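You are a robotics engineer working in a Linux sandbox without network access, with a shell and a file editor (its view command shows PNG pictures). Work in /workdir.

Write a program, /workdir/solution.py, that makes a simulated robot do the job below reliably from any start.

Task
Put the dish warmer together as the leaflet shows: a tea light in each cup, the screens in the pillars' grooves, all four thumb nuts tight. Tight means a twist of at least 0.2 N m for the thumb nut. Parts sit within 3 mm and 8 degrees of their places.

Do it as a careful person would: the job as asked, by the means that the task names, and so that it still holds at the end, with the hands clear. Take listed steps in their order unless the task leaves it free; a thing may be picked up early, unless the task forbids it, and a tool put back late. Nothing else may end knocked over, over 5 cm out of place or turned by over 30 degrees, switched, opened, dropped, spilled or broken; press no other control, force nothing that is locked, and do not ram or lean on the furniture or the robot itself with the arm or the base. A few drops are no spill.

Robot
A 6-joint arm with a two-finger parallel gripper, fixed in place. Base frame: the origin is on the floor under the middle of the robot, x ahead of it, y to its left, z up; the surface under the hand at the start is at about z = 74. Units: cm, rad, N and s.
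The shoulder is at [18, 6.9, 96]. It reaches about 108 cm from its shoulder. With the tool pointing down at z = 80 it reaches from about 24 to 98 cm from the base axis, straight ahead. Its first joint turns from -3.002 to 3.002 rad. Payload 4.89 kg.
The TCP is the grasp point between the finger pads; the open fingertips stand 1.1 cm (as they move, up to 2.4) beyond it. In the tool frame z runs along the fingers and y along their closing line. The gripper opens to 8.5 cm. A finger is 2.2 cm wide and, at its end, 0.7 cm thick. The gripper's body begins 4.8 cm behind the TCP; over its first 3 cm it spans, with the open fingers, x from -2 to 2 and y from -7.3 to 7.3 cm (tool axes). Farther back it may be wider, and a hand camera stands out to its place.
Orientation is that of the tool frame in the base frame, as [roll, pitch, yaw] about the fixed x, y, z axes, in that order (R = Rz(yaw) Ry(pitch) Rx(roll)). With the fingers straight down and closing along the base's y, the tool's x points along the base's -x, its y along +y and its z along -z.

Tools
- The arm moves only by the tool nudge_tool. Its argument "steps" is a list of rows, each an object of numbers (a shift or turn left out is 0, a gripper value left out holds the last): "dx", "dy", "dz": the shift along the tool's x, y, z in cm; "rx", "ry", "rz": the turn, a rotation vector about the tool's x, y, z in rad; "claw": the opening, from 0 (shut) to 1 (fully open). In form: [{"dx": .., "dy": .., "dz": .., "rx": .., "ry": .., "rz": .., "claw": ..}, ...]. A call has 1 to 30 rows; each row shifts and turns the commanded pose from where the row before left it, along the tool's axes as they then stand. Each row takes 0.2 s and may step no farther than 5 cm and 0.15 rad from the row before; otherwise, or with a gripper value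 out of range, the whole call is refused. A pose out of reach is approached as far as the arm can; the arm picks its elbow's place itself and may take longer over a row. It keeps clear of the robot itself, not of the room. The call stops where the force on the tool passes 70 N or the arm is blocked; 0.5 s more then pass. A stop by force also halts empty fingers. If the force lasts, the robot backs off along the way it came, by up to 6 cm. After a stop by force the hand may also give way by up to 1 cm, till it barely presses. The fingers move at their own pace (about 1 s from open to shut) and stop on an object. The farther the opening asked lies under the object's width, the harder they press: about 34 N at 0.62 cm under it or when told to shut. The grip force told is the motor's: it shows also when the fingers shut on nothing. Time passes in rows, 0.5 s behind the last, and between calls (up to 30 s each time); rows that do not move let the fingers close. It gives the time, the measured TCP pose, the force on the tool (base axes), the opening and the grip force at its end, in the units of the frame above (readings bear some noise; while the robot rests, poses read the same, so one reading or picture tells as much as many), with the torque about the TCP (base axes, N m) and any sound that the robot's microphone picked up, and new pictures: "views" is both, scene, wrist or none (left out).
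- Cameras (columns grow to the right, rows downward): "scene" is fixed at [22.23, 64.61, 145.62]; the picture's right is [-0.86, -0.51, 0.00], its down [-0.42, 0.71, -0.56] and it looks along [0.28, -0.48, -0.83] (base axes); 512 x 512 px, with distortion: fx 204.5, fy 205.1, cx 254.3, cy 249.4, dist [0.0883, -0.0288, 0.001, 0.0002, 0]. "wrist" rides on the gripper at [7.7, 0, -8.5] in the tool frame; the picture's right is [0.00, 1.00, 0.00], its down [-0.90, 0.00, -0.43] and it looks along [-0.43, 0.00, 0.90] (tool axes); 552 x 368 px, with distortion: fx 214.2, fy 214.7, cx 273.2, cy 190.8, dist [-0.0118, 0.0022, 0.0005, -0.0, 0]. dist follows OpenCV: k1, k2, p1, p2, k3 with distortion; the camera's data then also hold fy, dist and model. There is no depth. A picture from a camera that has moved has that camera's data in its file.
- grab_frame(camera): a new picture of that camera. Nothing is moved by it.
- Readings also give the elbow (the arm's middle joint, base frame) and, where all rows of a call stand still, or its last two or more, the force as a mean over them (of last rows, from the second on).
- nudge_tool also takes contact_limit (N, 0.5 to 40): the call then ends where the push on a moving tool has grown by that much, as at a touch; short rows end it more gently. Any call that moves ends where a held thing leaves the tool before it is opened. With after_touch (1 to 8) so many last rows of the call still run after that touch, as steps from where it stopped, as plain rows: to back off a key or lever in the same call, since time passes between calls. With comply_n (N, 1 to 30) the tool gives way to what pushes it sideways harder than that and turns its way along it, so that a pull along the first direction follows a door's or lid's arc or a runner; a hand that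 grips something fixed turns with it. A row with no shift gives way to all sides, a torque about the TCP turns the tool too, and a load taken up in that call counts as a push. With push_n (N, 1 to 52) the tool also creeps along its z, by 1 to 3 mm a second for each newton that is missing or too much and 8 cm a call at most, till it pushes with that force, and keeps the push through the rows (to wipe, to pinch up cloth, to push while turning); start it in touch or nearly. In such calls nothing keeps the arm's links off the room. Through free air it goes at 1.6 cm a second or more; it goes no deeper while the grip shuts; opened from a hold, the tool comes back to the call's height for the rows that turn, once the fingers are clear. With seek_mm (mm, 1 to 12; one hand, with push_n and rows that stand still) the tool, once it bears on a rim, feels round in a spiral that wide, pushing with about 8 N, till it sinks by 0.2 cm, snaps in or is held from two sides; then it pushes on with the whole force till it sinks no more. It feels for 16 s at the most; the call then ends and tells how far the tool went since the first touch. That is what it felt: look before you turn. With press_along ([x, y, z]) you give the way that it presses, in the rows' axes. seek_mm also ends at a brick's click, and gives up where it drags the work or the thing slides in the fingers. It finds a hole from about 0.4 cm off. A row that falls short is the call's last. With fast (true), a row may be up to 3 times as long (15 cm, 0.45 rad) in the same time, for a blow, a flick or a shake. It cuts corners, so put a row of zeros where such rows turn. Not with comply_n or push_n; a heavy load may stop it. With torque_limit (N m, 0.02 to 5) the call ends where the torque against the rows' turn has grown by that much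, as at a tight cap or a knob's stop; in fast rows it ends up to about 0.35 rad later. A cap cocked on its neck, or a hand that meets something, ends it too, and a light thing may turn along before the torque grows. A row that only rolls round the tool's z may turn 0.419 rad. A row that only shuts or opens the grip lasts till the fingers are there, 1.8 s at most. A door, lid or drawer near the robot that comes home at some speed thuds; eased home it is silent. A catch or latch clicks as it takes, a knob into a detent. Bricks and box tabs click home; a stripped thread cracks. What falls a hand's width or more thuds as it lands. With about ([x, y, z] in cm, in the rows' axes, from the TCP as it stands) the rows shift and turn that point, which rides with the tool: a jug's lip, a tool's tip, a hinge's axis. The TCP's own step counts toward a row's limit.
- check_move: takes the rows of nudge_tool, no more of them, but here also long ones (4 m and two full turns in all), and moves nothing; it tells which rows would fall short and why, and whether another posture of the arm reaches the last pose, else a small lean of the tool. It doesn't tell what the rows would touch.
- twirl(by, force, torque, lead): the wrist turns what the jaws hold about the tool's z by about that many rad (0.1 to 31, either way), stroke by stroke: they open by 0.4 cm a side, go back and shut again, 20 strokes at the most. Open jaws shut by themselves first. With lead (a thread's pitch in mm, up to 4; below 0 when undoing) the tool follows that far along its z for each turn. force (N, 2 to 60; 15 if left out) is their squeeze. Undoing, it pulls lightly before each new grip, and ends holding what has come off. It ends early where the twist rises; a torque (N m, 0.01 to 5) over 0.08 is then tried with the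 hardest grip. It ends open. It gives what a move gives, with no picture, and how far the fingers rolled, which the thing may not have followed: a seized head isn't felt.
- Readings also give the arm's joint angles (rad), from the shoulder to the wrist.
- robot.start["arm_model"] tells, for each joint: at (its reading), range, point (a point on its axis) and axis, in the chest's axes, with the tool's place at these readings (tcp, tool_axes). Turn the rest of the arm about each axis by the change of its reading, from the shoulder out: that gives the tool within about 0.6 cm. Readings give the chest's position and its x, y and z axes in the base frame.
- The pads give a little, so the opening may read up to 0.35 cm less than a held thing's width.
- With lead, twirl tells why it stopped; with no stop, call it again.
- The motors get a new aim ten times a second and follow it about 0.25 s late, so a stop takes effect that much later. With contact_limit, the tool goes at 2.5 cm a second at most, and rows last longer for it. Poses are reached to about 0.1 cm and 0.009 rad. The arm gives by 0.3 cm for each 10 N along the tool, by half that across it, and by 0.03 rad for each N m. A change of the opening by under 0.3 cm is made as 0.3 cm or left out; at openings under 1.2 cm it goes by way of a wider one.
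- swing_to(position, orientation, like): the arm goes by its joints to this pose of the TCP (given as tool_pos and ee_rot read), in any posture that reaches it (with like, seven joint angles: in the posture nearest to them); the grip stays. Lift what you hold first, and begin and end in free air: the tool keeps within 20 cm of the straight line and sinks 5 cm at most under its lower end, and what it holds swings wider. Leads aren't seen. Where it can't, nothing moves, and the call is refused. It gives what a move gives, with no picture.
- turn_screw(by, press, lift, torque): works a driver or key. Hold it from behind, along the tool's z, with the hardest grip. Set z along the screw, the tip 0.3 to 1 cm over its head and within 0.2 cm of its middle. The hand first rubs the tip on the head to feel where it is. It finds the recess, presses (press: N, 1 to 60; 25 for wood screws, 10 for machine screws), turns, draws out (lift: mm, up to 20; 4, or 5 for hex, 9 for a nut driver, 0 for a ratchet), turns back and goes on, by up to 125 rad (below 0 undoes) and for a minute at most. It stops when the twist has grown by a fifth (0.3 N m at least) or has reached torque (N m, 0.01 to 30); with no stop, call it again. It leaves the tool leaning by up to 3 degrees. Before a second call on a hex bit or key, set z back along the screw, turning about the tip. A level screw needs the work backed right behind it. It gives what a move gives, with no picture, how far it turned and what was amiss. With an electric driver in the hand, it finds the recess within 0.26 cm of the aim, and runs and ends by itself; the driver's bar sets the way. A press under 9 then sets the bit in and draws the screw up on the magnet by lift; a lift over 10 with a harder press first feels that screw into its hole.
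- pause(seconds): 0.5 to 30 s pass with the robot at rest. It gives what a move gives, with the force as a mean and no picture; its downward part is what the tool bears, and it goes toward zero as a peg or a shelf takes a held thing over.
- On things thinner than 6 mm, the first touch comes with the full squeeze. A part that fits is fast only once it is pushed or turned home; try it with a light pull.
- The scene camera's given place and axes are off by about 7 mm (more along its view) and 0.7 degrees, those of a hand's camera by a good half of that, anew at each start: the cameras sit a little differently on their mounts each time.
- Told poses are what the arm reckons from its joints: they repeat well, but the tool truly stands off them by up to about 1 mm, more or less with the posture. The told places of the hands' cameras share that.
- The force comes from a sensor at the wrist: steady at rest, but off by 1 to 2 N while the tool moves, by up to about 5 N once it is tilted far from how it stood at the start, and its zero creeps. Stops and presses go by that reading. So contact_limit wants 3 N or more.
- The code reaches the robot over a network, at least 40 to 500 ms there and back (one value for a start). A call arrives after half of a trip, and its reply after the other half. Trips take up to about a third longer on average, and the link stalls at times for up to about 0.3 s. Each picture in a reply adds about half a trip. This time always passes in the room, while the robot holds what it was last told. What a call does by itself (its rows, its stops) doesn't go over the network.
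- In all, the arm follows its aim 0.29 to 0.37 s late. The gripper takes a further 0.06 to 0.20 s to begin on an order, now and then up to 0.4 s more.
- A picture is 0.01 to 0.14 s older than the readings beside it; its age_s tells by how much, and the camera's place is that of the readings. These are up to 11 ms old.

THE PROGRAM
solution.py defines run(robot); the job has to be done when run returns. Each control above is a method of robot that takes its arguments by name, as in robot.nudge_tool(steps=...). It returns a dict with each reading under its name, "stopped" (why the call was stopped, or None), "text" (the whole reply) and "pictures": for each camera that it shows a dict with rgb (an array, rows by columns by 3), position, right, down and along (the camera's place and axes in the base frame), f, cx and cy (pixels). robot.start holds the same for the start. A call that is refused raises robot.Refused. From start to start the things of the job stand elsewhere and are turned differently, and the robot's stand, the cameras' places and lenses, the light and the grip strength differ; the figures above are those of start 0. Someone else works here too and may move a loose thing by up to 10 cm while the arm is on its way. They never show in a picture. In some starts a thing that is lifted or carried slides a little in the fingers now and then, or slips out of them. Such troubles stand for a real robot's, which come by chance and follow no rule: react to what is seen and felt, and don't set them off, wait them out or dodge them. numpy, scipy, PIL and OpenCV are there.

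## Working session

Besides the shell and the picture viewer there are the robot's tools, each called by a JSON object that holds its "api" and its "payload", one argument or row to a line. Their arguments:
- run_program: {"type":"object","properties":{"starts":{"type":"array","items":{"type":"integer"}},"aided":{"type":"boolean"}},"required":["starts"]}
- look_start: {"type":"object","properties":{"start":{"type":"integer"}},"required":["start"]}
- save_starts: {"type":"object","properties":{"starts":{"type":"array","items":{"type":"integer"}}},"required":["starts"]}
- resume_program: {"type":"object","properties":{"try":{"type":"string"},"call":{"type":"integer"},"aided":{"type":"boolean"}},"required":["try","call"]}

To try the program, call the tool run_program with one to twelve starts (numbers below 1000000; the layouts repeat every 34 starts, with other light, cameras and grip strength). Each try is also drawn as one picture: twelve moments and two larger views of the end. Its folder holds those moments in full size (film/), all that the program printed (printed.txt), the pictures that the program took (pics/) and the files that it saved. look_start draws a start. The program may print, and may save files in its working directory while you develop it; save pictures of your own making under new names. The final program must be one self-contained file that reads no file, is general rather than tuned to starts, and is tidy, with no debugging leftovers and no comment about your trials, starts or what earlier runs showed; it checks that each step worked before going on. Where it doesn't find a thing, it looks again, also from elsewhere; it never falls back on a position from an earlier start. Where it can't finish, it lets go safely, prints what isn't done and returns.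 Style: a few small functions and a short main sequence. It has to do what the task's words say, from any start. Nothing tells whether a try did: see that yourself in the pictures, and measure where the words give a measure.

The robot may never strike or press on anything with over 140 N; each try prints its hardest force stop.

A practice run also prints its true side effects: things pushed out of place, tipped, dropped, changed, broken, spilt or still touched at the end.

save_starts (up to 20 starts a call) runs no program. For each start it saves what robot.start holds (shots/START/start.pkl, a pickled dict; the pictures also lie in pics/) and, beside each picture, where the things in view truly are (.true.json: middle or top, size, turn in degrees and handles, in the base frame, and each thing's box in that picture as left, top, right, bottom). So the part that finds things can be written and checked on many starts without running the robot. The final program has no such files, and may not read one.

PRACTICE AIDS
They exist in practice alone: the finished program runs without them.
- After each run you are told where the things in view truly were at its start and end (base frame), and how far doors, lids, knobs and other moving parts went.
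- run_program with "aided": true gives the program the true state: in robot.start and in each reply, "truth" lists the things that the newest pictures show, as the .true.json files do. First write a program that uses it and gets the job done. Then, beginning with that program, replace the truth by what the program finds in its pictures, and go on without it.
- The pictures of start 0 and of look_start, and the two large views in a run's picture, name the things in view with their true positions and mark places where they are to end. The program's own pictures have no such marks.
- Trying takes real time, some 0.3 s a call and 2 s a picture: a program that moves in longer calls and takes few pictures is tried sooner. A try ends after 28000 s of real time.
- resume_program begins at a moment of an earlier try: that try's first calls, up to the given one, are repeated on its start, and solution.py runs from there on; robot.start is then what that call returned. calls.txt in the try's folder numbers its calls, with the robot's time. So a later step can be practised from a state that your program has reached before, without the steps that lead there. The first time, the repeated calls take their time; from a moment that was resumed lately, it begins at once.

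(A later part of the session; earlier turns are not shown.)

{"api": "run_program", "payload": {
  "starts": [0,1,2,5,8,13,14,24],
  "aided": true
}}

```text
start 0: the program ran to its end; ended at 39 s after 13 calls; force stops 0; side effects: none; picture: runs/007_start0/film.png
truly, at the start (base frame, cm): warmer base middle [62.7, 16.0, 78.5], turned -92.0 degrees; candle cup middle [65.0, -24.1, 74.7], turned 19.0 degrees; tea light middle [42.8, 9.6, 74.9], turned -47.0 degrees; candle cup middle [37.7, -1.5, 74.7], turned -35.0 degrees; tea light middle [72.9, -7.0, 74.9], turned 76.0 degrees; candle cup middle [63.1, -8.7, 74.7], turned -75.0 degrees; tea light middle [74.7, 14.2, 74.9], turned -11.0 degrees; grooved pillar middle [75.4, 27.7, 77.1], turned -52.0 degrees; grooved pillar middle [44.2, -11.9, 77.1], turned -35.0 degrees; grooved pillar middle [46.8, -20.2, 77.1], turned -70.0 degrees; grooved pillar middle [54.1, -7.9, 77.1], turned 73.0 degrees; wind screen middle [64.0, 44.0, 76.9], turned 0.0 degrees; wind screen middle [64.0, 39.0, 76.9], turned 0.0 degrees; top grate middle [49.9, 60.4, 75.1], turned 9.0 degrees; thumb nut middle [48.8, 16.8, 74.7], turned 85.0 degrees; thumb nut middle [75.8, 3.6, 74.7], turned 165.0 degrees
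truly, at the end (base frame, cm): warmer base middle [62.7, 16.0, 78.5], turned -92.0 degrees; candle cup middle [65.0, -24.1, 74.7], turned 19.0 degrees; tea light middle [42.8, 9.6, 74.9], turned -47.0 degrees; candle cup middle [37.7, -1.5, 74.7], turned -35.0 degrees; tea light middle [72.9, -7.0, 74.9], turned 76.0 degrees; candle cup middle [63.1, -8.7, 74.7], turned -75.0 degrees; tea light middle [74.7, 14.2, 74.9], turned -11.0 degrees; grooved pillar middle [75.4, 27.7, 77.1], turned -52.0 degrees; grooved pillar middle [44.2, -11.9, 77.1], turned -35.0 degrees; grooved pillar middle [46.8, -20.2, 77.1], turned -70.0 degrees; grooved pillar middle [54.1, -7.9, 77.1], turned 73.0 degrees; wind screen middle [64.0, 44.0, 76.9], turned 0.0 degrees; wind screen middle [64.0, 39.0, 76.9], turned 0.0 degrees; top grate middle [49.9, 60.4, 75.1], turned 9.0 degrees; thumb nut middle [48.8, 16.8, 74.7], turned 85.0 degrees; thumb nut middle [61.7, -17.6, 74.7], turned -141.0 degrees
[-0.06  0.02 -0.01] [0.001 0.001 0.002] [-0.04  -0.316 38.418] [-0.04, -0.143, 0.0, 2.026, 1.787, 1.602, -0.316]
[ 0.04 -0.03  0.  ] [-0.003  0.002 -0.001] [-0.538 -0.309 38.352] [-0.538, -0.141, 0.0, 2.025, 1.787, 1.606, -0.309]
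[-0.03 -0.06 -0.02] [-0.001  0.    -0.001] [-0.486 -0.209 20.865] [-0.487, 0.36, 0.0, 1.463, 1.726, 1.592, -0.209]
[0.01 0.02 0.01] [-0.002 -0.002 -0.   ] [-0.208 -0.201 19.101] [-0.208, 0.407, 0.0, 1.395, 1.705, 1.592, -0.201]
[ 0.06 -0.02 -0.02] [0.001 0.001 0.002] [ 0.061 -0.216 21.673] [0.061, 0.339, 0.0, 1.491, 1.73, 1.592, -0.215]
[0.05 0.02 0.  ] [ 0.    -0.001 -0.003] [ 0.422 -0.199 19.037] [0.421, 0.408, 0.0, 1.393, 1.703, 1.59, -0.199]
[ 0.01  0.03 -0.01] [-0.002 -0.    -0.001] [ 0.592 -0.181 12.667] [0.592, 0.581, 0.0, 1.129, 1.611, 1.59, -0.18]
[-0.04 -0.   -0.02] [ 0.002 -0.001  0.004] [ 0.056 -0.223 26.313] [0.056, 0.358, 0.0, 1.653, 2.011, 1.569, -0.222]
[-0.01 -0.02  0.03] [-0.004 -0.003 -0.003] [2.0000e-03 1.0300e+00 2.9477e+01] [0.002, 0.344, 0.0, 1.756, 2.103, 1.574, 1.03]
[ 0.02 -0.02  0.03] [ 0.003 -0.002 -0.002] [6.0000e-03 2.3330e+00 3.1366e+01] [0.005, 0.236, 0.0, 1.815, 2.054, 1.567, 2.332]
[ 0.02 -0.01  0.  ] [-0.003 -0.003 -0.001] [-8.0000e-03 -2.7100e-01  4.2813e+01] [-0.009, 0.195, 0.0, 2.152, 2.639, 1.491, -0.272]
[ 0.03 -0.01 -0.01] [ 0.002  0.002 -0.002] [ 0.096 -1.476 29.374] [0.096, 0.347, 0.0, 1.752, 2.098, 1.569, -1.477]
[-0.02  0.03  0.07] [-0.    -0.004  0.002] [ 0.063 -2.813 31.413] [0.063, 0.236, 0.0, 1.815, 2.054, 1.571, -2.813]
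cpu 0.3

start 1: the program ran to its end; ended at 36 s after 13 calls; force stops 0; side effects: none; picture: runs/007_start1/film.png
truly, at the start (base frame, cm): warmer base middle [65.2, -27.0, 78.5], turned -134.0 degrees; candle cup middle [48.1, -41.5, 74.7], turned 10.0 degrees; tea light middle [61.6, -48.0, 74.9], turned 3.0 degrees; candle cup middle [71.7, -41.9, 74.7], turned 23.0 degrees; tea light middle [42.4, -57.1, 74.9], turned 70.0 degrees; candle cup middle [27.9, -40.4, 74.7], turned 51.0 degrees; tea light middle [41.4, -45.3, 74.9], turned 127.0 degrees; grooved pillar middle [49.3, -12.8, 77.1], turned 128.0 degrees; grooved pillar middle [77.7, -36.8, 77.1], turned 108.0 degrees; grooved pillar middle [60.9, -56.6, 77.1], turned -58.0 degrees; grooved pillar middle [22.6, -30.2, 77.1], turned 145.0 degrees; wind screen middle [83.4, -14.1, 76.9], turned -45.0 degrees; wind screen middle [79.9, -17.6, 76.9], turned -45.0 degrees; top grate middle [99.3, -11.5, 75.1], turned 139.0 degrees; thumb nut middle [56.2, -44.6, 74.7], turned 167.0 degrees; thumb nut middle [51.5, -58.8, 74.7], turned -103.0 degrees
truly, at the end (base frame, cm): warmer base middle [65.2, -27.0, 78.5], turned -134.0 degrees; candle cup middle [48.1, -41.5, 74.7], turned 10.0 degrees; tea light middle [61.6, -48.0, 74.9], turned 3.0 degrees; candle cup middle [71.7, -41.9, 74.7], turned 23.0 degrees; tea light middle [42.4, -57.1, 74.9], turned 70.0 degrees; candle cup middle [27.9, -40.4, 74.7], turned 51.0 degrees; tea light middle [41.4, -45.3, 74.9], turned 127.0 degrees; grooved pillar middle [49.3, -12.8, 77.1], turned 128.0 degrees; grooved pillar middle [77.7, -36.8, 77.1], turned 108.0 degrees; grooved pillar middle [60.9, -56.6, 77.1], turned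 -58.0 degrees; grooved pillar middle [22.6, -30.2, 77.1], turned 145.0 degrees; wind screen middle [83.4, -14.1, 76.9], turned -45.0 degrees; wind screen middle [79.9, -17.6, 76.9], turned -45.0 degrees; top grate middle [99.3, -11.5, 75.1], turned 139.0 degrees; thumb nut middle [56.2, -44.6, 74.7], turned 167.0 degrees; thumb nut middle [51.5, -58.8, 74.7], turned -103.0 degrees
[-0.06 -0.02 -0.01] [-0.    -0.004  0.   ] [-0.705 -0.276 33.696] [-0.705, 0.009, 0.0, 1.887, 1.803, 1.595, -0.276]
[ 0.01  0.02 -0.02] [0.004 0.002 0.001] [-1.201 -0.273 33.473] [-1.201, 0.014, 0.0, 1.88, 1.794, 1.599, -0.274]
[ 0.08  0.01 -0.02] [-0.001 -0.002 -0.001] [-1.169 -0.189 15.338] [-1.169, 0.508, 0.0, 1.244, 1.656, 1.588, -0.188]
[0.01 0.05 0.04] [-0.006  0.001 -0.   ] [-0.892 -0.182 13.577] [-0.892, 0.557, 0.0, 1.166, 1.628, 1.593, -0.182]
[-0.02 -0.    0.03] [ 0.001 -0.002  0.   ] [-0.623 -0.194 16.27 ] [-0.623, 0.482, 0.0, 1.283, 1.67, 1.588, -0.194]
[0.04 0.   0.01] [-0.002  0.001 -0.001] [-0.263 -0.184 13.426] [-0.264, 0.56, 0.0, 1.162, 1.623, 1.59, -0.185]
[-0.01 -0.04 -0.08] [-0.003  0.003 -0.005] [-0.097 -0.163  6.999] [-0.098, 0.759, 0.0, 0.831, 1.491, 1.59, -0.164]
[-0.01 -0.05  0.01] [ 0.001 -0.002  0.   ] [-0.627 -0.2   20.489] [-0.628, 0.494, 0.0, 1.449, 1.944, 1.567, -0.199]
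[-0.02 -0.05  0.04] [-0.001 -0.004  0.002] [-0.678  1.048 23.642] [-0.677, 0.475, 0.0, 1.56, 2.039, 1.569, 1.049]
[-0.02 -0.01  0.04] [-0.001 -0.002  0.001] [-0.669  2.357 25.723] [-0.668, 0.37, 0.0, 1.632, 2.005, 1.571, 2.358]
[ 0.01 -0.05  0.01] [-0.005  0.001 -0.001] [-0.677 -0.239 36.773] [-0.677, 0.321, 0.0, 1.977, 2.59, 1.503, -0.239]
[0.05 0.   0.02] [-0.001  0.003  0.   ] [-0.588 -1.46  23.462] [-0.588, 0.478, 0.0, 1.555, 2.032, 1.571, -1.461]
[ 0.02 -0.04 -0.01] [ 0.    -0.004  0.002] [-0.621 -2.795 25.727] [-0.621, 0.372, 0.0, 1.632, 2.005, 1.569, -2.794]
cpu 0.3

start 2: the program crashed; ended at 17 s after 6 calls; force stops 0; side effects: none; picture: runs/007_start2/film.png
truly, at the start (base frame, cm): warmer base middle [75.7, -26.2, 78.5], turned -135.0 degrees; candle cup middle [77.1, -5.6, 74.7], turned -156.0 degrees; tea light middle [73.1, -73.6, 74.9], turned -158.0 degrees; candle cup middle [40.3, -31.7, 74.7], turned -130.0 degrees; tea light middle [74.0, -44.3, 74.9], turned 95.0 degrees; candle cup middle [69.7, -59.2, 74.7], turned -116.0 degrees; tea light middle [55.1, -34.4, 74.9], turned 23.0 degrees; grooved pillar middle [49.0, -62.8, 77.1], turned -22.0 degrees; grooved pillar middle [62.9, -45.5, 77.1], turned -25.0 degrees; grooved pillar middle [34.9, -38.3, 77.1], turned -36.0 degrees; grooved pillar middle [62.2, -57.9, 77.1], turned -48.0 degrees; wind screen middle [94.0, -10.6, 76.9], turned -45.0 degrees; wind screen middle [90.5, -14.1, 76.9], turned -45.0 degrees; top grate middle [105.5, 2.5, 75.1], turned 153.0 degrees; thumb nut middle [56.8, -52.7, 74.7], turned -34.0 degrees; thumb nut middle [47.1, -50.5, 74.7], turned 18.0 degrees
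truly, at the end (base frame, cm): warmer base middle [75.7, -26.2, 78.5], turned -135.0 degrees; candle cup middle [77.1, -5.6, 74.7], turned -156.0 degrees; candle cup middle [40.3, -31.7, 74.7], turned -130.0 degrees; tea light middle [74.0, -44.3, 74.9], turned 95.0 degrees; candle cup middle [69.7, -59.2, 74.7], turned -116.0 degrees; tea light middle [55.1, -34.4, 74.9], turned 23.0 degrees; grooved pillar middle [49.0, -62.8, 77.1], turned -22.0 degrees; grooved pillar middle [62.9, -45.5, 77.1], turned -25.0 degrees; grooved pillar middle [34.9, -38.3, 77.1], turned -36.0 degrees; grooved pillar middle [62.2, -57.9, 77.1], turned -48.0 degrees; wind screen middle [94.0, -10.6, 76.9], turned -45.0 degrees; wind screen middle [90.5, -14.1, 76.9], turned -45.0 degrees; top grate middle [105.5, 2.5, 75.1], turned 153.0 degrees; thumb nut middle [67.4, -13.2, 74.7], turned 92.0 degrees
[-0.01 -0.    0.01] [0.001 0.003 0.001] [-0.589 -0.229 25.563] [-0.588, 0.236, 0.0, 1.627, 1.761, 1.595, -0.229]
[-0.02 -0.02 -0.03] [ 0.003 -0.005  0.   ] [-1.092 -0.232 25.67 ] [-1.091, 0.234, 0.0, 1.63, 1.765, 1.588, -0.232]
[-0.06 -0.01  0.03] [ 0.     0.001 -0.001] [-1.079 -0.167  6.653] [-1.079, 0.771, 0.0, 0.81, 1.48, 1.587, -0.168]
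[0.01 0.04 0.02] [ 0.     0.001 -0.003] [-0.803 -0.16   4.782] [-0.805, 0.841, 0.0, 0.684, 1.426, 1.587, -0.161]
[-0.02 -0.02  0.01] [-0.003  0.002  0.002] [-0.529 -0.171  7.584] [-0.529, 0.738, 0.0, 0.866, 1.504, 1.592, -0.169]
[ 0.04 -0.08  0.02] [ 0.002  0.001 -0.001] [-0.175 -0.164  4.73 ] [-0.175, 0.843, 0.0, 0.681, 1.424, 1.585, -0.164]
cpu 0.1
Traceback (most recent call last):
  File "solution.py", line 255, in run
    _run(SPY)
    ~~~~^^^^^
  File "solution.py", line 221, in run
    go(polar(az + da, rr, 101, 0, -0.1))
    ~~^^^^^^^^^^^^^^^^^^^^^^^^^^^^^^^^^^
  File "solution.py", line 215, in go
    assert reachable(g), g
           ~~~~~~~~~^^^
AssertionError: [[-9.85207378e-01 -1.39982176e-01 -9.88504592e-02  9.01630920e+01]
 [-1.39282848e-01  9.90154024e-01 -1.39748989e-02  1.18984850e+01]
 [ 9.98334166e-02  7.46561213e-19 -9.95004165e-01  1.01000000e+02]
 [ 0.00000000e+00  0.00000000e+00  0.00000000e+00  1.00000000e+00]]

start 5: the program crashed; ended at 15 s after 6 calls; force stops 0; side effects: none; picture: runs/007_start5/film.png
truly, at the start (base frame, cm): warmer base middle [69.7, -38.4, 78.5], turned -138.0 degrees; candle cup middle [39.1, -45.8, 74.7], turned -16.0 degrees; tea light middle [51.3, -31.2, 74.9], turned 116.0 degrees; candle cup middle [39.1, -57.7, 74.7], turned 10.0 degrees; tea light middle [58.4, -66.1, 74.9], turned 22.0 degrees; candle cup middle [53.4, -78.5, 74.7], turned -31.0 degrees; tea light middle [36.8, -72.6, 74.9], turned -172.0 degrees; grooved pillar middle [47.0, -50.6, 77.1], turned -85.0 degrees; grooved pillar middle [65.6, -64.2, 77.1], turned 103.0 degrees; grooved pillar middle [82.0, -48.8, 77.1], turned 47.0 degrees; grooved pillar middle [32.4, -48.9, 77.1], turned -141.0 degrees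; wind screen middle [87.0, -24.7, 76.9], turned -45.0 degrees; wind screen middle [83.4, -28.3, 76.9], turned -45.0 degrees; top grate middle [102.8, -12.1, 75.1], turned 61.0 degrees; thumb nut middle [44.6, -71.6, 74.7], turned 167.0 degrees; thumb nut middle [62.5, -57.2, 74.7], turned 111.0 degrees
truly, at the end (base frame, cm): warmer base middle [69.7, -38.4, 78.5], turned -138.0 degrees; candle cup middle [39.1, -45.8, 74.7], turned -16.0 degrees; tea light middle [51.3, -31.2, 74.9], turned 116.0 degrees; candle cup middle [39.1, -57.7, 74.7], turned 10.0 degrees; tea light middle [58.4, -66.1, 74.9], turned 22.0 degrees; candle cup middle [53.4, -78.5, 74.7], turned -31.0 degrees; tea light middle [36.8, -72.6, 74.9], turned -172.0 degrees; grooved pillar middle [47.0, -50.6, 77.1], turned -85.0 degrees; grooved pillar middle [65.6, -64.2, 77.1], turned 103.0 degrees; grooved pillar middle [82.0, -48.8, 77.1], turned 47.0 degrees; grooved pillar middle [32.4, -48.9, 77.1], turned -141.0 degrees; wind screen middle [87.0, -24.7, 76.9], turned -45.0 degrees; wind screen middle [83.4, -28.3, 76.9], turned -45.0 degrees; top grate middle [102.8, -12.1, 75.1], turned 61.0 degrees; thumb nut middle [44.6, -71.6, 74.7], turned 167.0 degrees; thumb nut middle [62.5, -57.2, 74.7], turned 111.0 degrees
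[-0.    0.01  0.04] [-0.004  0.004 -0.004] [-0.77  -0.223 25.675] [-0.771, 0.232, 0.0, 1.63, 1.765, 1.599, -0.223]
[-0.02 -0.05 -0.16] [ 0.002 -0.001 -0.001] [-1.274 -0.229 25.74 ] [-1.272, 0.236, 0.0, 1.632, 1.766, 1.593, -0.229]
[ 0.02  0.02 -0.04] [-0.004 -0.001  0.002] [-1.261 -0.17   6.869] [-1.262, 0.764, 0.0, 0.826, 1.494, 1.587, -0.169]
[ 0.05  0.07 -0.06] [0.001 0.003 0.   ] [-0.985 -0.162  4.846] [-0.986, 0.84, 0.0, 0.689, 1.428, 1.59, -0.162]
[0.03 0.01 0.02] [ 0.005  0.001 -0.002] [-0.714 -0.169  7.569] [-0.714, 0.737, 0.0, 0.867, 1.504, 1.585, -0.168]
[ 0.03  0.01 -0.02] [-0.001  0.001  0.001] [-0.356 -0.164  4.842] [-0.356, 0.84, 0.0, 0.689, 1.429, 1.588, -0.162]
cpu 0.1
Traceback (most recent call last):
  File "solution.py", line 255, in run
    _run(SPY)
    ~~~~^^^^^
  File "solution.py", line 221, in run
    go(polar(az + da, rr, 101, 0, -0.1))
    ~~^^^^^^^^^^^^^^^^^^^^^^^^^^^^^^^^^^
  File "solution.py", line 215, in go
    assert reachable(g), g
           ~~~~~~~~~^^^
AssertionError: [[-9.94105913e-01  4.24818762e-02 -9.97432908e-02  9.09232652e+01]
 [ 4.22696437e-02  9.99097238e-01  4.24111084e-03 -3.61095947e+00]
 [ 9.98334166e-02  1.76374655e-18 -9.95004165e-01  1.01000000e+02]
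 [ 0.00000000e+00  0.00000000e+00  0.00000000e+00  1.00000000e+00]]

start 8: the program ran to its end; ended at 37 s after 13 calls; force stops 0; side effects: none; picture: runs/007_start8/film.png
truly, at the start (base frame, cm): warmer base middle [59.4, -19.5, 78.5], turned 158.0 degrees; candle cup middle [52.6, -47.4, 74.7], turned -132.0 degrees; tea light middle [75.0, -32.1, 74.9], turned -161.0 degrees; candle cup middle [37.8, -62.0, 74.7], turned 139.0 degrees; tea light middle [27.4, -36.5, 74.9], turned 174.0 degrees; candle cup middle [64.4, -54.9, 74.7], turned -176.0 degrees; tea light middle [31.6, -55.0, 74.9], turned 169.0 degrees; grooved pillar middle [67.2, -68.2, 77.1], turned -63.0 degrees; grooved pillar middle [75.9, -42.9, 77.1], turned 69.0 degrees; grooved pillar middle [41.1, -37.8, 77.1], turned -29.0 degrees; grooved pillar middle [47.1, -62.7, 77.1], turned 43.0 degrees; wind screen middle [83.4, -14.1, 76.9], turned -45.0 degrees; wind screen middle [79.9, -17.6, 76.9], turned -45.0 degrees; top grate middle [98.2, -2.6, 75.1], turned -52.0 degrees; thumb nut middle [60.8, -47.1, 74.7], turned 158.0 degrees; thumb nut middle [47.5, -51.9, 74.7], turned -92.0 degrees
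truly, at the end (base frame, cm): warmer base middle [59.4, -19.5, 78.5], turned 158.0 degrees; candle cup middle [52.6, -47.4, 74.7], turned -132.0 degrees; tea light middle [75.0, -32.1, 74.9], turned -161.0 degrees; candle cup middle [37.8, -62.0, 74.7], turned 139.0 degrees; tea light middle [27.4, -36.5, 74.9], turned 174.0 degrees; candle cup middle [64.4, -54.9, 74.7], turned -176.0 degrees; tea light middle [31.6, -55.0, 74.9], turned 169.0 degrees; grooved pillar middle [67.2, -68.2, 77.1], turned -63.0 degrees; grooved pillar middle [75.9, -42.9, 77.1], turned 69.0 degrees; grooved pillar middle [41.1, -37.8, 77.1], turned -29.0 degrees; grooved pillar middle [47.1, -62.7, 77.1], turned 43.0 degrees; wind screen middle [83.4, -14.1, 76.9], turned -45.0 degrees; wind screen middle [79.9, -17.6, 76.9], turned -45.0 degrees; top grate middle [98.2, -2.6, 75.1], turned -52.0 degrees; thumb nut middle [60.8, -47.1, 74.7], turned 158.0 degrees; thumb nut middle [47.5, -51.9, 74.7], turned -92.0 degrees
[-0.05 -0.01 -0.06] [-0.006  0.001  0.002] [-0.679 -0.329 40.061] [-0.679, -0.199, 0.0, 2.073, 1.782, 1.609, -0.328]
[-0.02  0.04 -0.01] [ 0.001  0.    -0.002] [-1.181 -0.328 39.959] [-1.182, -0.199, 0.0, 2.07, 1.777, 1.604, -0.328]
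[ 0.02 -0.05 -0.07] [-0.    -0.001  0.001] [-1.117 -0.218 22.684] [-1.117, 0.314, 0.0, 1.525, 1.742, 1.593, -0.216]
[0.01 0.01 0.04] [ 0.    -0.003 -0.001] [-0.841 -0.209 20.933] [-0.841, 0.358, 0.0, 1.464, 1.726, 1.59, -0.211]
[ 0.01 -0.02  0.01] [ 0.004 -0.    -0.003] [-0.572 -0.219 23.501] [-0.572, 0.29, 0.0, 1.555, 1.745, 1.59, -0.218]
[ 0.   -0.04  0.01] [ 0.002  0.001 -0.004] [-0.211 -0.207 20.868] [-0.211, 0.36, 0.0, 1.461, 1.721, 1.59, -0.208]
[-0.05 -0.01  0.  ] [-0.    -0.002 -0.002] [-0.039 -0.186 14.695] [-0.04, 0.525, 0.0, 1.218, 1.649, 1.588, -0.187]
[-0.04 -0.01 -0.02] [ 0.001 -0.001  0.002] [-0.577 -0.228 28.172] [-0.578, 0.314, 0.0, 1.714, 2.026, 1.569, -0.229]
[-0.01 -0.01  0.01] [ 0.003 -0.004 -0.002] [-0.637  1.016 31.436] [-0.637, 0.3, 0.0, 1.817, 2.119, 1.567, 1.016]
[-0.02 -0.03 -0.03] [-0.002 -0.    -0.001] [-0.628  2.323 33.268] [-0.628, 0.192, 0.0, 1.873, 2.065, 1.571, 2.323]
[ 0.01 -0.01 -0.04] [-0.001  0.002 -0.003] [-0.646 -0.281 44.725] [-0.646, 0.152, 0.0, 2.204, 2.644, 1.487, -0.281]
[-0.03 -0.04  0.01] [-0.002 -0.003 -0.   ] [-0.535 -1.485 31.47 ] [-0.536, 0.3, 0.0, 1.819, 2.122, 1.571, -1.485]
[-0.05  0.01  0.01] [-0.002 -0.001 -0.   ] [-0.571 -2.82  33.293] [-0.571, 0.19, 0.0, 1.874, 2.065, 1.571, -2.82]
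cpu 0.3

start 13: the program crashed; ended at 15 s after 6 calls; force stops 0; side effects: none; picture: runs/007_start13/film.png
truly, at the start (base frame, cm): warmer base middle [78.9, -29.9, 78.5], turned -134.0 degrees; candle cup middle [66.2, -43.3, 74.7], turned -107.0 degrees; tea light middle [59.9, -54.3, 74.9], turned 116.0 degrees; candle cup middle [40.1, -56.2, 74.7], turned 132.0 degrees; tea light middle [58.9, -64.7, 74.9], turned -115.0 degrees; candle cup middle [41.2, -27.9, 74.7], turned 2.0 degrees; tea light middle [83.2, -67.1, 74.9], turned -5.0 degrees; grooved pillar middle [59.7, -40.1, 77.1], turned 105.0 degrees; grooved pillar middle [56.6, -29.8, 77.1], turned 68.0 degrees; grooved pillar middle [49.8, -44.0, 77.1], turned 158.0 degrees; grooved pillar middle [49.7, -18.2, 77.1], turned -55.0 degrees; wind screen middle [97.6, -14.1, 76.9], turned -45.0 degrees; wind screen middle [94.0, -17.7, 76.9], turned -45.0 degrees; top grate middle [103.1, 7.5, 75.1], turned 175.0 degrees; thumb nut middle [76.0, -51.3, 74.7], turned 126.0 degrees; thumb nut middle [94.8, -34.2, 74.7], turned -50.0 degrees
truly, at the end (base frame, cm): warmer base middle [78.9, -29.9, 78.5], turned -134.0 degrees; candle cup middle [66.2, -43.3, 74.7], turned -107.0 degrees; tea light middle [59.9, -54.3, 74.9], turned 116.0 degrees; candle cup middle [40.1, -56.2, 74.7], turned 132.0 degrees; tea light middle [58.9, -64.7, 74.9], turned -115.0 degrees; candle cup middle [41.2, -27.9, 74.7], turned 2.0 degrees; tea light middle [83.2, -67.1, 74.9], turned -5.0 degrees; grooved pillar middle [59.7, -40.1, 77.1], turned 105.0 degrees; grooved pillar middle [56.6, -29.8, 77.1], turned 68.0 degrees; grooved pillar middle [49.8, -44.0, 77.1], turned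 158.0 degrees; grooved pillar middle [49.7, -18.2, 77.1], turned -55.0 degrees; wind screen middle [97.6, -14.1, 76.9], turned -45.0 degrees; wind screen middle [94.0, -17.7, 76.9], turned -45.0 degrees; top grate middle [103.1, 7.5, 75.1], turned 175.0 degrees; thumb nut middle [76.0, -51.3, 74.7], turned 126.0 degrees; thumb nut middle [94.8, -34.2, 74.7], turned -50.0 degrees
[0.   0.07 0.05] [ 0.001  0.001 -0.001] [-0.602 -0.21  21.807] [-0.602, 0.333, 0.0, 1.496, 1.731, 1.592, -0.209]
[-0.05 -0.04  0.01] [0.    0.005 0.003] [-1.102 -0.214 21.763] [-1.103, 0.335, 0.0, 1.494, 1.731, 1.595, -0.215]
[-0. -0.  0.] [ 0.001 -0.001  0.   ] [-1.1   -0.16   2.621] [-1.1, 0.939, 0.0, 0.504, 1.344, 1.585, -0.159]
[-0.04  0.04  0.03] [-0.002  0.    -0.002] [-0.825 -0.153  0.818] [-0.826, 1.061, 0.0, 0.271, 1.232, 1.588, -0.152]
[-0.    0.02  0.02] [-0.002 -0.004 -0.005] [-0.551 -0.156  3.665] [-0.552, 0.89, 0.0, 0.597, 1.391, 1.587, -0.155]
[-0.08 -0.    0.  ] [-0.004 -0.001  0.001] [-0.195 -0.155  0.851] [-0.194, 1.058, 0.0, 0.274, 1.236, 1.59, -0.155]
cpu 0.1
Traceback (most recent call last):
  File "solution.py", line 255, in run
    _run(SPY)
    ~~~~^^^^^
  File "solution.py", line 221, in run
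    go(polar(az + da, rr, 101, 0, -0.1))
    ~~^^^^^^^^^^^^^^^^^^^^^^^^^^^^^^^^^^
  File "solution.py", line 215, in go
    assert reachable(g), g
           ~~~~~~~~~^^^
AssertionError: [[-9.88905662e-01 -1.10547191e-01 -9.92215253e-02  9.04790245e+01]
 [-1.09994916e-01  9.93870876e-01 -1.10363038e-02  9.39651125e+00]
 [ 9.98334166e-02 -9.89751588e-19 -9.95004165e-01  1.01000000e+02]
 [ 0.00000000e+00  0.00000000e+00  0.00000000e+00  1.00000000e+00]]

start 14: the program crashed; ended at 14 s after 6 calls; force stops 0; side effects: none; picture: runs/007_start14/film.png
truly, at the start (base frame, cm): warmer base middle [78.3, -19.4, 78.5], turned -133.0 degrees; candle cup middle [47.0, -48.5, 74.7], turned 5.0 degrees; tea light middle [46.4, -25.1, 74.9], turned -113.0 degrees; candle cup middle [63.0, -54.0, 74.7], turned -21.0 degrees; tea light middle [68.8, -60.2, 74.9], turned -63.0 degrees; candle cup middle [56.1, -41.5, 74.7], turned -1.0 degrees; tea light middle [77.5, -37.6, 74.9], turned 32.0 degrees; grooved pillar middle [59.7, -12.4, 77.1], turned -85.0 degrees; grooved pillar middle [56.6, -20.3, 77.1], turned 134.0 degrees; grooved pillar middle [35.7, -33.3, 77.1], turned 174.0 degrees; grooved pillar middle [52.1, -57.6, 77.1], turned -170.0 degrees; wind screen middle [97.6, -7.1, 76.9], turned -45.0 degrees; wind screen middle [94.0, -10.6, 76.9], turned -45.0 degrees; top grate middle [110.8, 9.1, 75.1], turned 62.0 degrees; thumb nut middle [57.4, -32.8, 74.7], turned -130.0 degrees; thumb nut middle [89.1, -31.6, 74.7], turned 39.0 degrees
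truly, at the end (base frame, cm): warmer base middle [78.3, -19.4, 78.5], turned -133.0 degrees; tea light middle [46.4, -25.1, 74.9], turned -113.0 degrees; candle cup middle [56.1, -41.5, 74.7], turned -1.0 degrees; tea light middle [77.5, -37.6, 74.9], turned 32.0 degrees; grooved pillar middle [59.7, -12.4, 77.1], turned -85.0 degrees; grooved pillar middle [56.6, -20.3, 77.1], turned 134.0 degrees; wind screen middle [97.6, -7.1, 76.9], turned -45.0 degrees; wind screen middle [94.0, -10.6, 76.9], turned -45.0 degrees; top grate middle [110.8, 9.1, 75.1], turned 62.0 degrees; thumb nut middle [89.1, -31.6, 74.7], turned 39.0 degrees
[-0.04 -0.01 -0.01] [-0.002 -0.002  0.004] [-0.49  -0.231 25.387] [-0.49, 0.241, 0.0, 1.621, 1.768, 1.595, -0.23]
[-0.07  0.04  0.03] [ 0.002 -0.003 -0.003] [-0.992 -0.227 25.364] [-0.991, 0.241, 0.0, 1.62, 1.763, 1.59, -0.227]
[-0.02 -0.01 -0.1 ] [ 0.005  0.005 -0.001] [-0.98  -0.165  6.161] [-0.979, 0.789, 0.0, 0.78, 1.463, 1.588, -0.166]
[-0.01  0.04  0.03] [-0.005 -0.002 -0.   ] [-0.705 -0.161  4.558] [-0.705, 0.852, 0.0, 0.667, 1.424, 1.59, -0.162]
[0.06 0.03 0.03] [-0.003  0.002 -0.003] [-0.43  -0.164  7.148] [-0.431, 0.752, 0.0, 0.841, 1.496, 1.59, -0.164]
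[0.05 0.03 0.02] [-0.004 -0.     0.   ] [-0.074 -0.161  4.381] [-0.075, 0.857, 0.0, 0.656, 1.417, 1.59, -0.161]
cpu 0.1
Traceback (most recent call last):
  File "solution.py", line 255, in run
    _run(SPY)
    ~~~~^^^^^
  File "solution.py", line 221, in run
    go(polar(az + da, rr, 101, 0, -0.1))
    ~~^^^^^^^^^^^^^^^^^^^^^^^^^^^^^^^^^^
  File "solution.py", line 215, in go
    assert reachable(g), g
           ~~~~~~~~~^^^
AssertionError: [[-9.66991911e-01 -2.35612428e-01 -9.70228163e-02  8.86070034e+01]
 [-2.34435348e-01  9.71847099e-01 -2.35219937e-02  2.00270564e+01]
 [ 9.98334166e-02  1.21274157e-18 -9.95004165e-01  1.01000000e+02]
 [ 0.00000000e+00  0.00000000e+00  0.00000000e+00  1.00000000e+00]]

start 24: the program crashed; ended at 6 s after 2 calls; force stops 0; side effects: none; picture: runs/007_start24/film.png
truly, at the start (base frame, cm): warmer base middle [76.4, -40.9, 78.5], turned 79.0 degrees; candle cup middle [46.9, -35.1, 74.7], turned 130.0 degrees; tea light middle [66.3, -24.6, 74.9], turned -127.0 degrees; candle cup middle [48.8, -80.9, 74.7], turned -119.0 degrees; tea light middle [28.3, -46.0, 74.9], turned 173.0 degrees; candle cup middle [57.6, -62.1, 74.7], turned 72.0 degrees; tea light middle [74.2, -74.6, 74.9], turned -173.0 degrees; grooved pillar middle [53.2, -25.1, 77.1], turned -20.0 degrees; grooved pillar middle [71.3, -66.9, 77.1], turned 85.0 degrees; grooved pillar middle [51.2, -41.4, 77.1], turned 152.0 degrees; grooved pillar middle [41.8, -64.9, 77.1], turned -127.0 degrees; wind screen middle [90.5, -21.2, 76.9], turned -45.0 degrees; wind screen middle [87.0, -24.7, 76.9], turned -45.0 degrees; top grate middle [105.0, -11.6, 75.1], turned 170.0 degrees; thumb nut middle [60.7, -28.2, 74.7], turned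 55.0 degrees; thumb nut middle [68.9, -62.5, 74.7], turned -44.0 degrees
truly, at the end (base frame, cm): warmer base middle [76.4, -40.9, 78.5], turned 79.0 degrees; candle cup middle [46.9, -35.1, 74.7], turned 130.0 degrees; tea light middle [66.3, -24.6, 74.9], turned -127.0 degrees; candle cup middle [48.8, -80.9, 74.7], turned -119.0 degrees; tea light middle [28.3, -46.0, 74.9], turned 173.0 degrees; candle cup middle [57.6, -62.1, 74.7], turned 72.0 degrees; tea light middle [74.2, -74.6, 74.9], turned -173.0 degrees; grooved pillar middle [53.2, -25.1, 77.1], turned -20.0 degrees; grooved pillar middle [71.3, -66.9, 77.1], turned 85.0 degrees; grooved pillar middle [51.2, -41.4, 77.1], turned 152.0 degrees; grooved pillar middle [41.8, -64.9, 77.1], turned -127.0 degrees; wind screen middle [90.5, -21.2, 76.9], turned -45.0 degrees; wind screen middle [87.0, -24.7, 76.9], turned -45.0 degrees; top grate middle [105.0, -11.6, 75.1], turned 170.0 degrees; thumb nut middle [60.7, -28.2, 74.7], turned 55.0 degrees; thumb nut middle [51.6, -74.2, 74.7], turned 172.0 degrees
[-0.02  0.02 -0.03] [-0.001  0.002 -0.001] [-0.731 -0.202 19.512] [-0.731, 0.396, 0.0, 1.41, 1.709, 1.592, -0.202]
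[-0.02  0.01 -0.01] [0.003 0.001 0.002] [-1.231 -0.206 19.444] [-1.23, 0.396, 0.0, 1.408, 1.705, 1.592, -0.206]
cpu 0.0
Traceback (most recent call last):
  File "solution.py", line 255, in run
    _run(SPY)
    ~~~~^^^^^
  File "solution.py", line 221, in run
    go(polar(az + da, rr, 101, 0, -0.1))
    ~~^^^^^^^^^^^^^^^^^^^^^^^^^^^^^^^^^^
  File "solution.py", line 215, in go
    assert reachable(g), g
           ~~~~~~~~~^^^
AssertionError: [[-4.72211927e-01  8.80210830e-01 -4.73792288e-02  4.60635673e+01]
 [ 8.75813442e-01  4.74582864e-01  8.78744545e-02 -7.43060664e+01]
 [ 9.98334166e-02  6.22993105e-18 -9.95004165e-01  1.01000000e+02]
 [ 0.00000000e+00  0.00000000e+00  0.00000000e+00  1.00000000e+00]]
```

```bash
cd /workdir && ls runs && cat runs/*_start13/printed.txt
```

```text
002_start1
004_start0
005_start0
006_start0
007_start0
007_start1
007_start13
007_start14
007_start2
007_start24
007_start5
007_start8
[0.   0.07 0.05] [ 0.001  0.001 -0.001] [-0.602 -0.21  21.807] [-0.602, 0.333, 0.0, 1.496, 1.731, 1.592, -0.209]
[-0.05 -0.04  0.01] [0.    0.005 0.003] [-1.102 -0.214 21.763] [-1.103, 0.335, 0.0, 1.494, 1.731, 1.595, -0.215]
[-0. -0.  0.] [ 0.001 -0.001  0.   ] [-1.1   -0.16   2.621] [-1.1, 0.939, 0.0, 0.504, 1.344, 1.585, -0.159]
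[-0.04  0.04  0.03] [-0.002  0.    -0.002] [-0.825 -0.153  0.818] [-0.826, 1.061, 0.0, 0.271, 1.232, 1.588, -0.152]
[-0.    0.02  0.02] [-0.002 -0.004 -0.005] [-0.551 -0.156  3.665] [-0.552, 0.89, 0.0, 0.597, 1.391, 1.587, -0.155]
[-0.08 -0.    0.  ] [-0.004 -0.001  0.001] [-0.195 -0.155  0.851] [-0.194, 1.058, 0.0, 0.274, 1.236, 1.59, -0.155]
cpu 0.1
Traceback (most recent call last):
  File "solution.py", line 255, in run
    _run(SPY)
    ~~~~^^^^^
  File "solution.py", line 221, in run
    go(polar(az + da, rr, 101, 0, -0.1))
    ~~^^^^^^^^^^^^^^^^^^^^^^^^^^^^^^^^^^
  File "solution.py", line 215, in go
    assert reachable(g), g
           ~~~~~~~~~^^^
AssertionError: [[-9.88905662e-01 -1.10547191e-01 -9.92215253e-02  9.04790245e+01]
 [-1.09994916e-01  9.93870876e-01 -1.10363038e-02  9.39651125e+00]
 [ 9.98334166e-02 -9.89751588e-19 -9.95004165e-01  1.01000000e+02]
 [ 0.00000000e+00  0.00000000e+00  0.00000000e+00  1.00000000e+00]]
```

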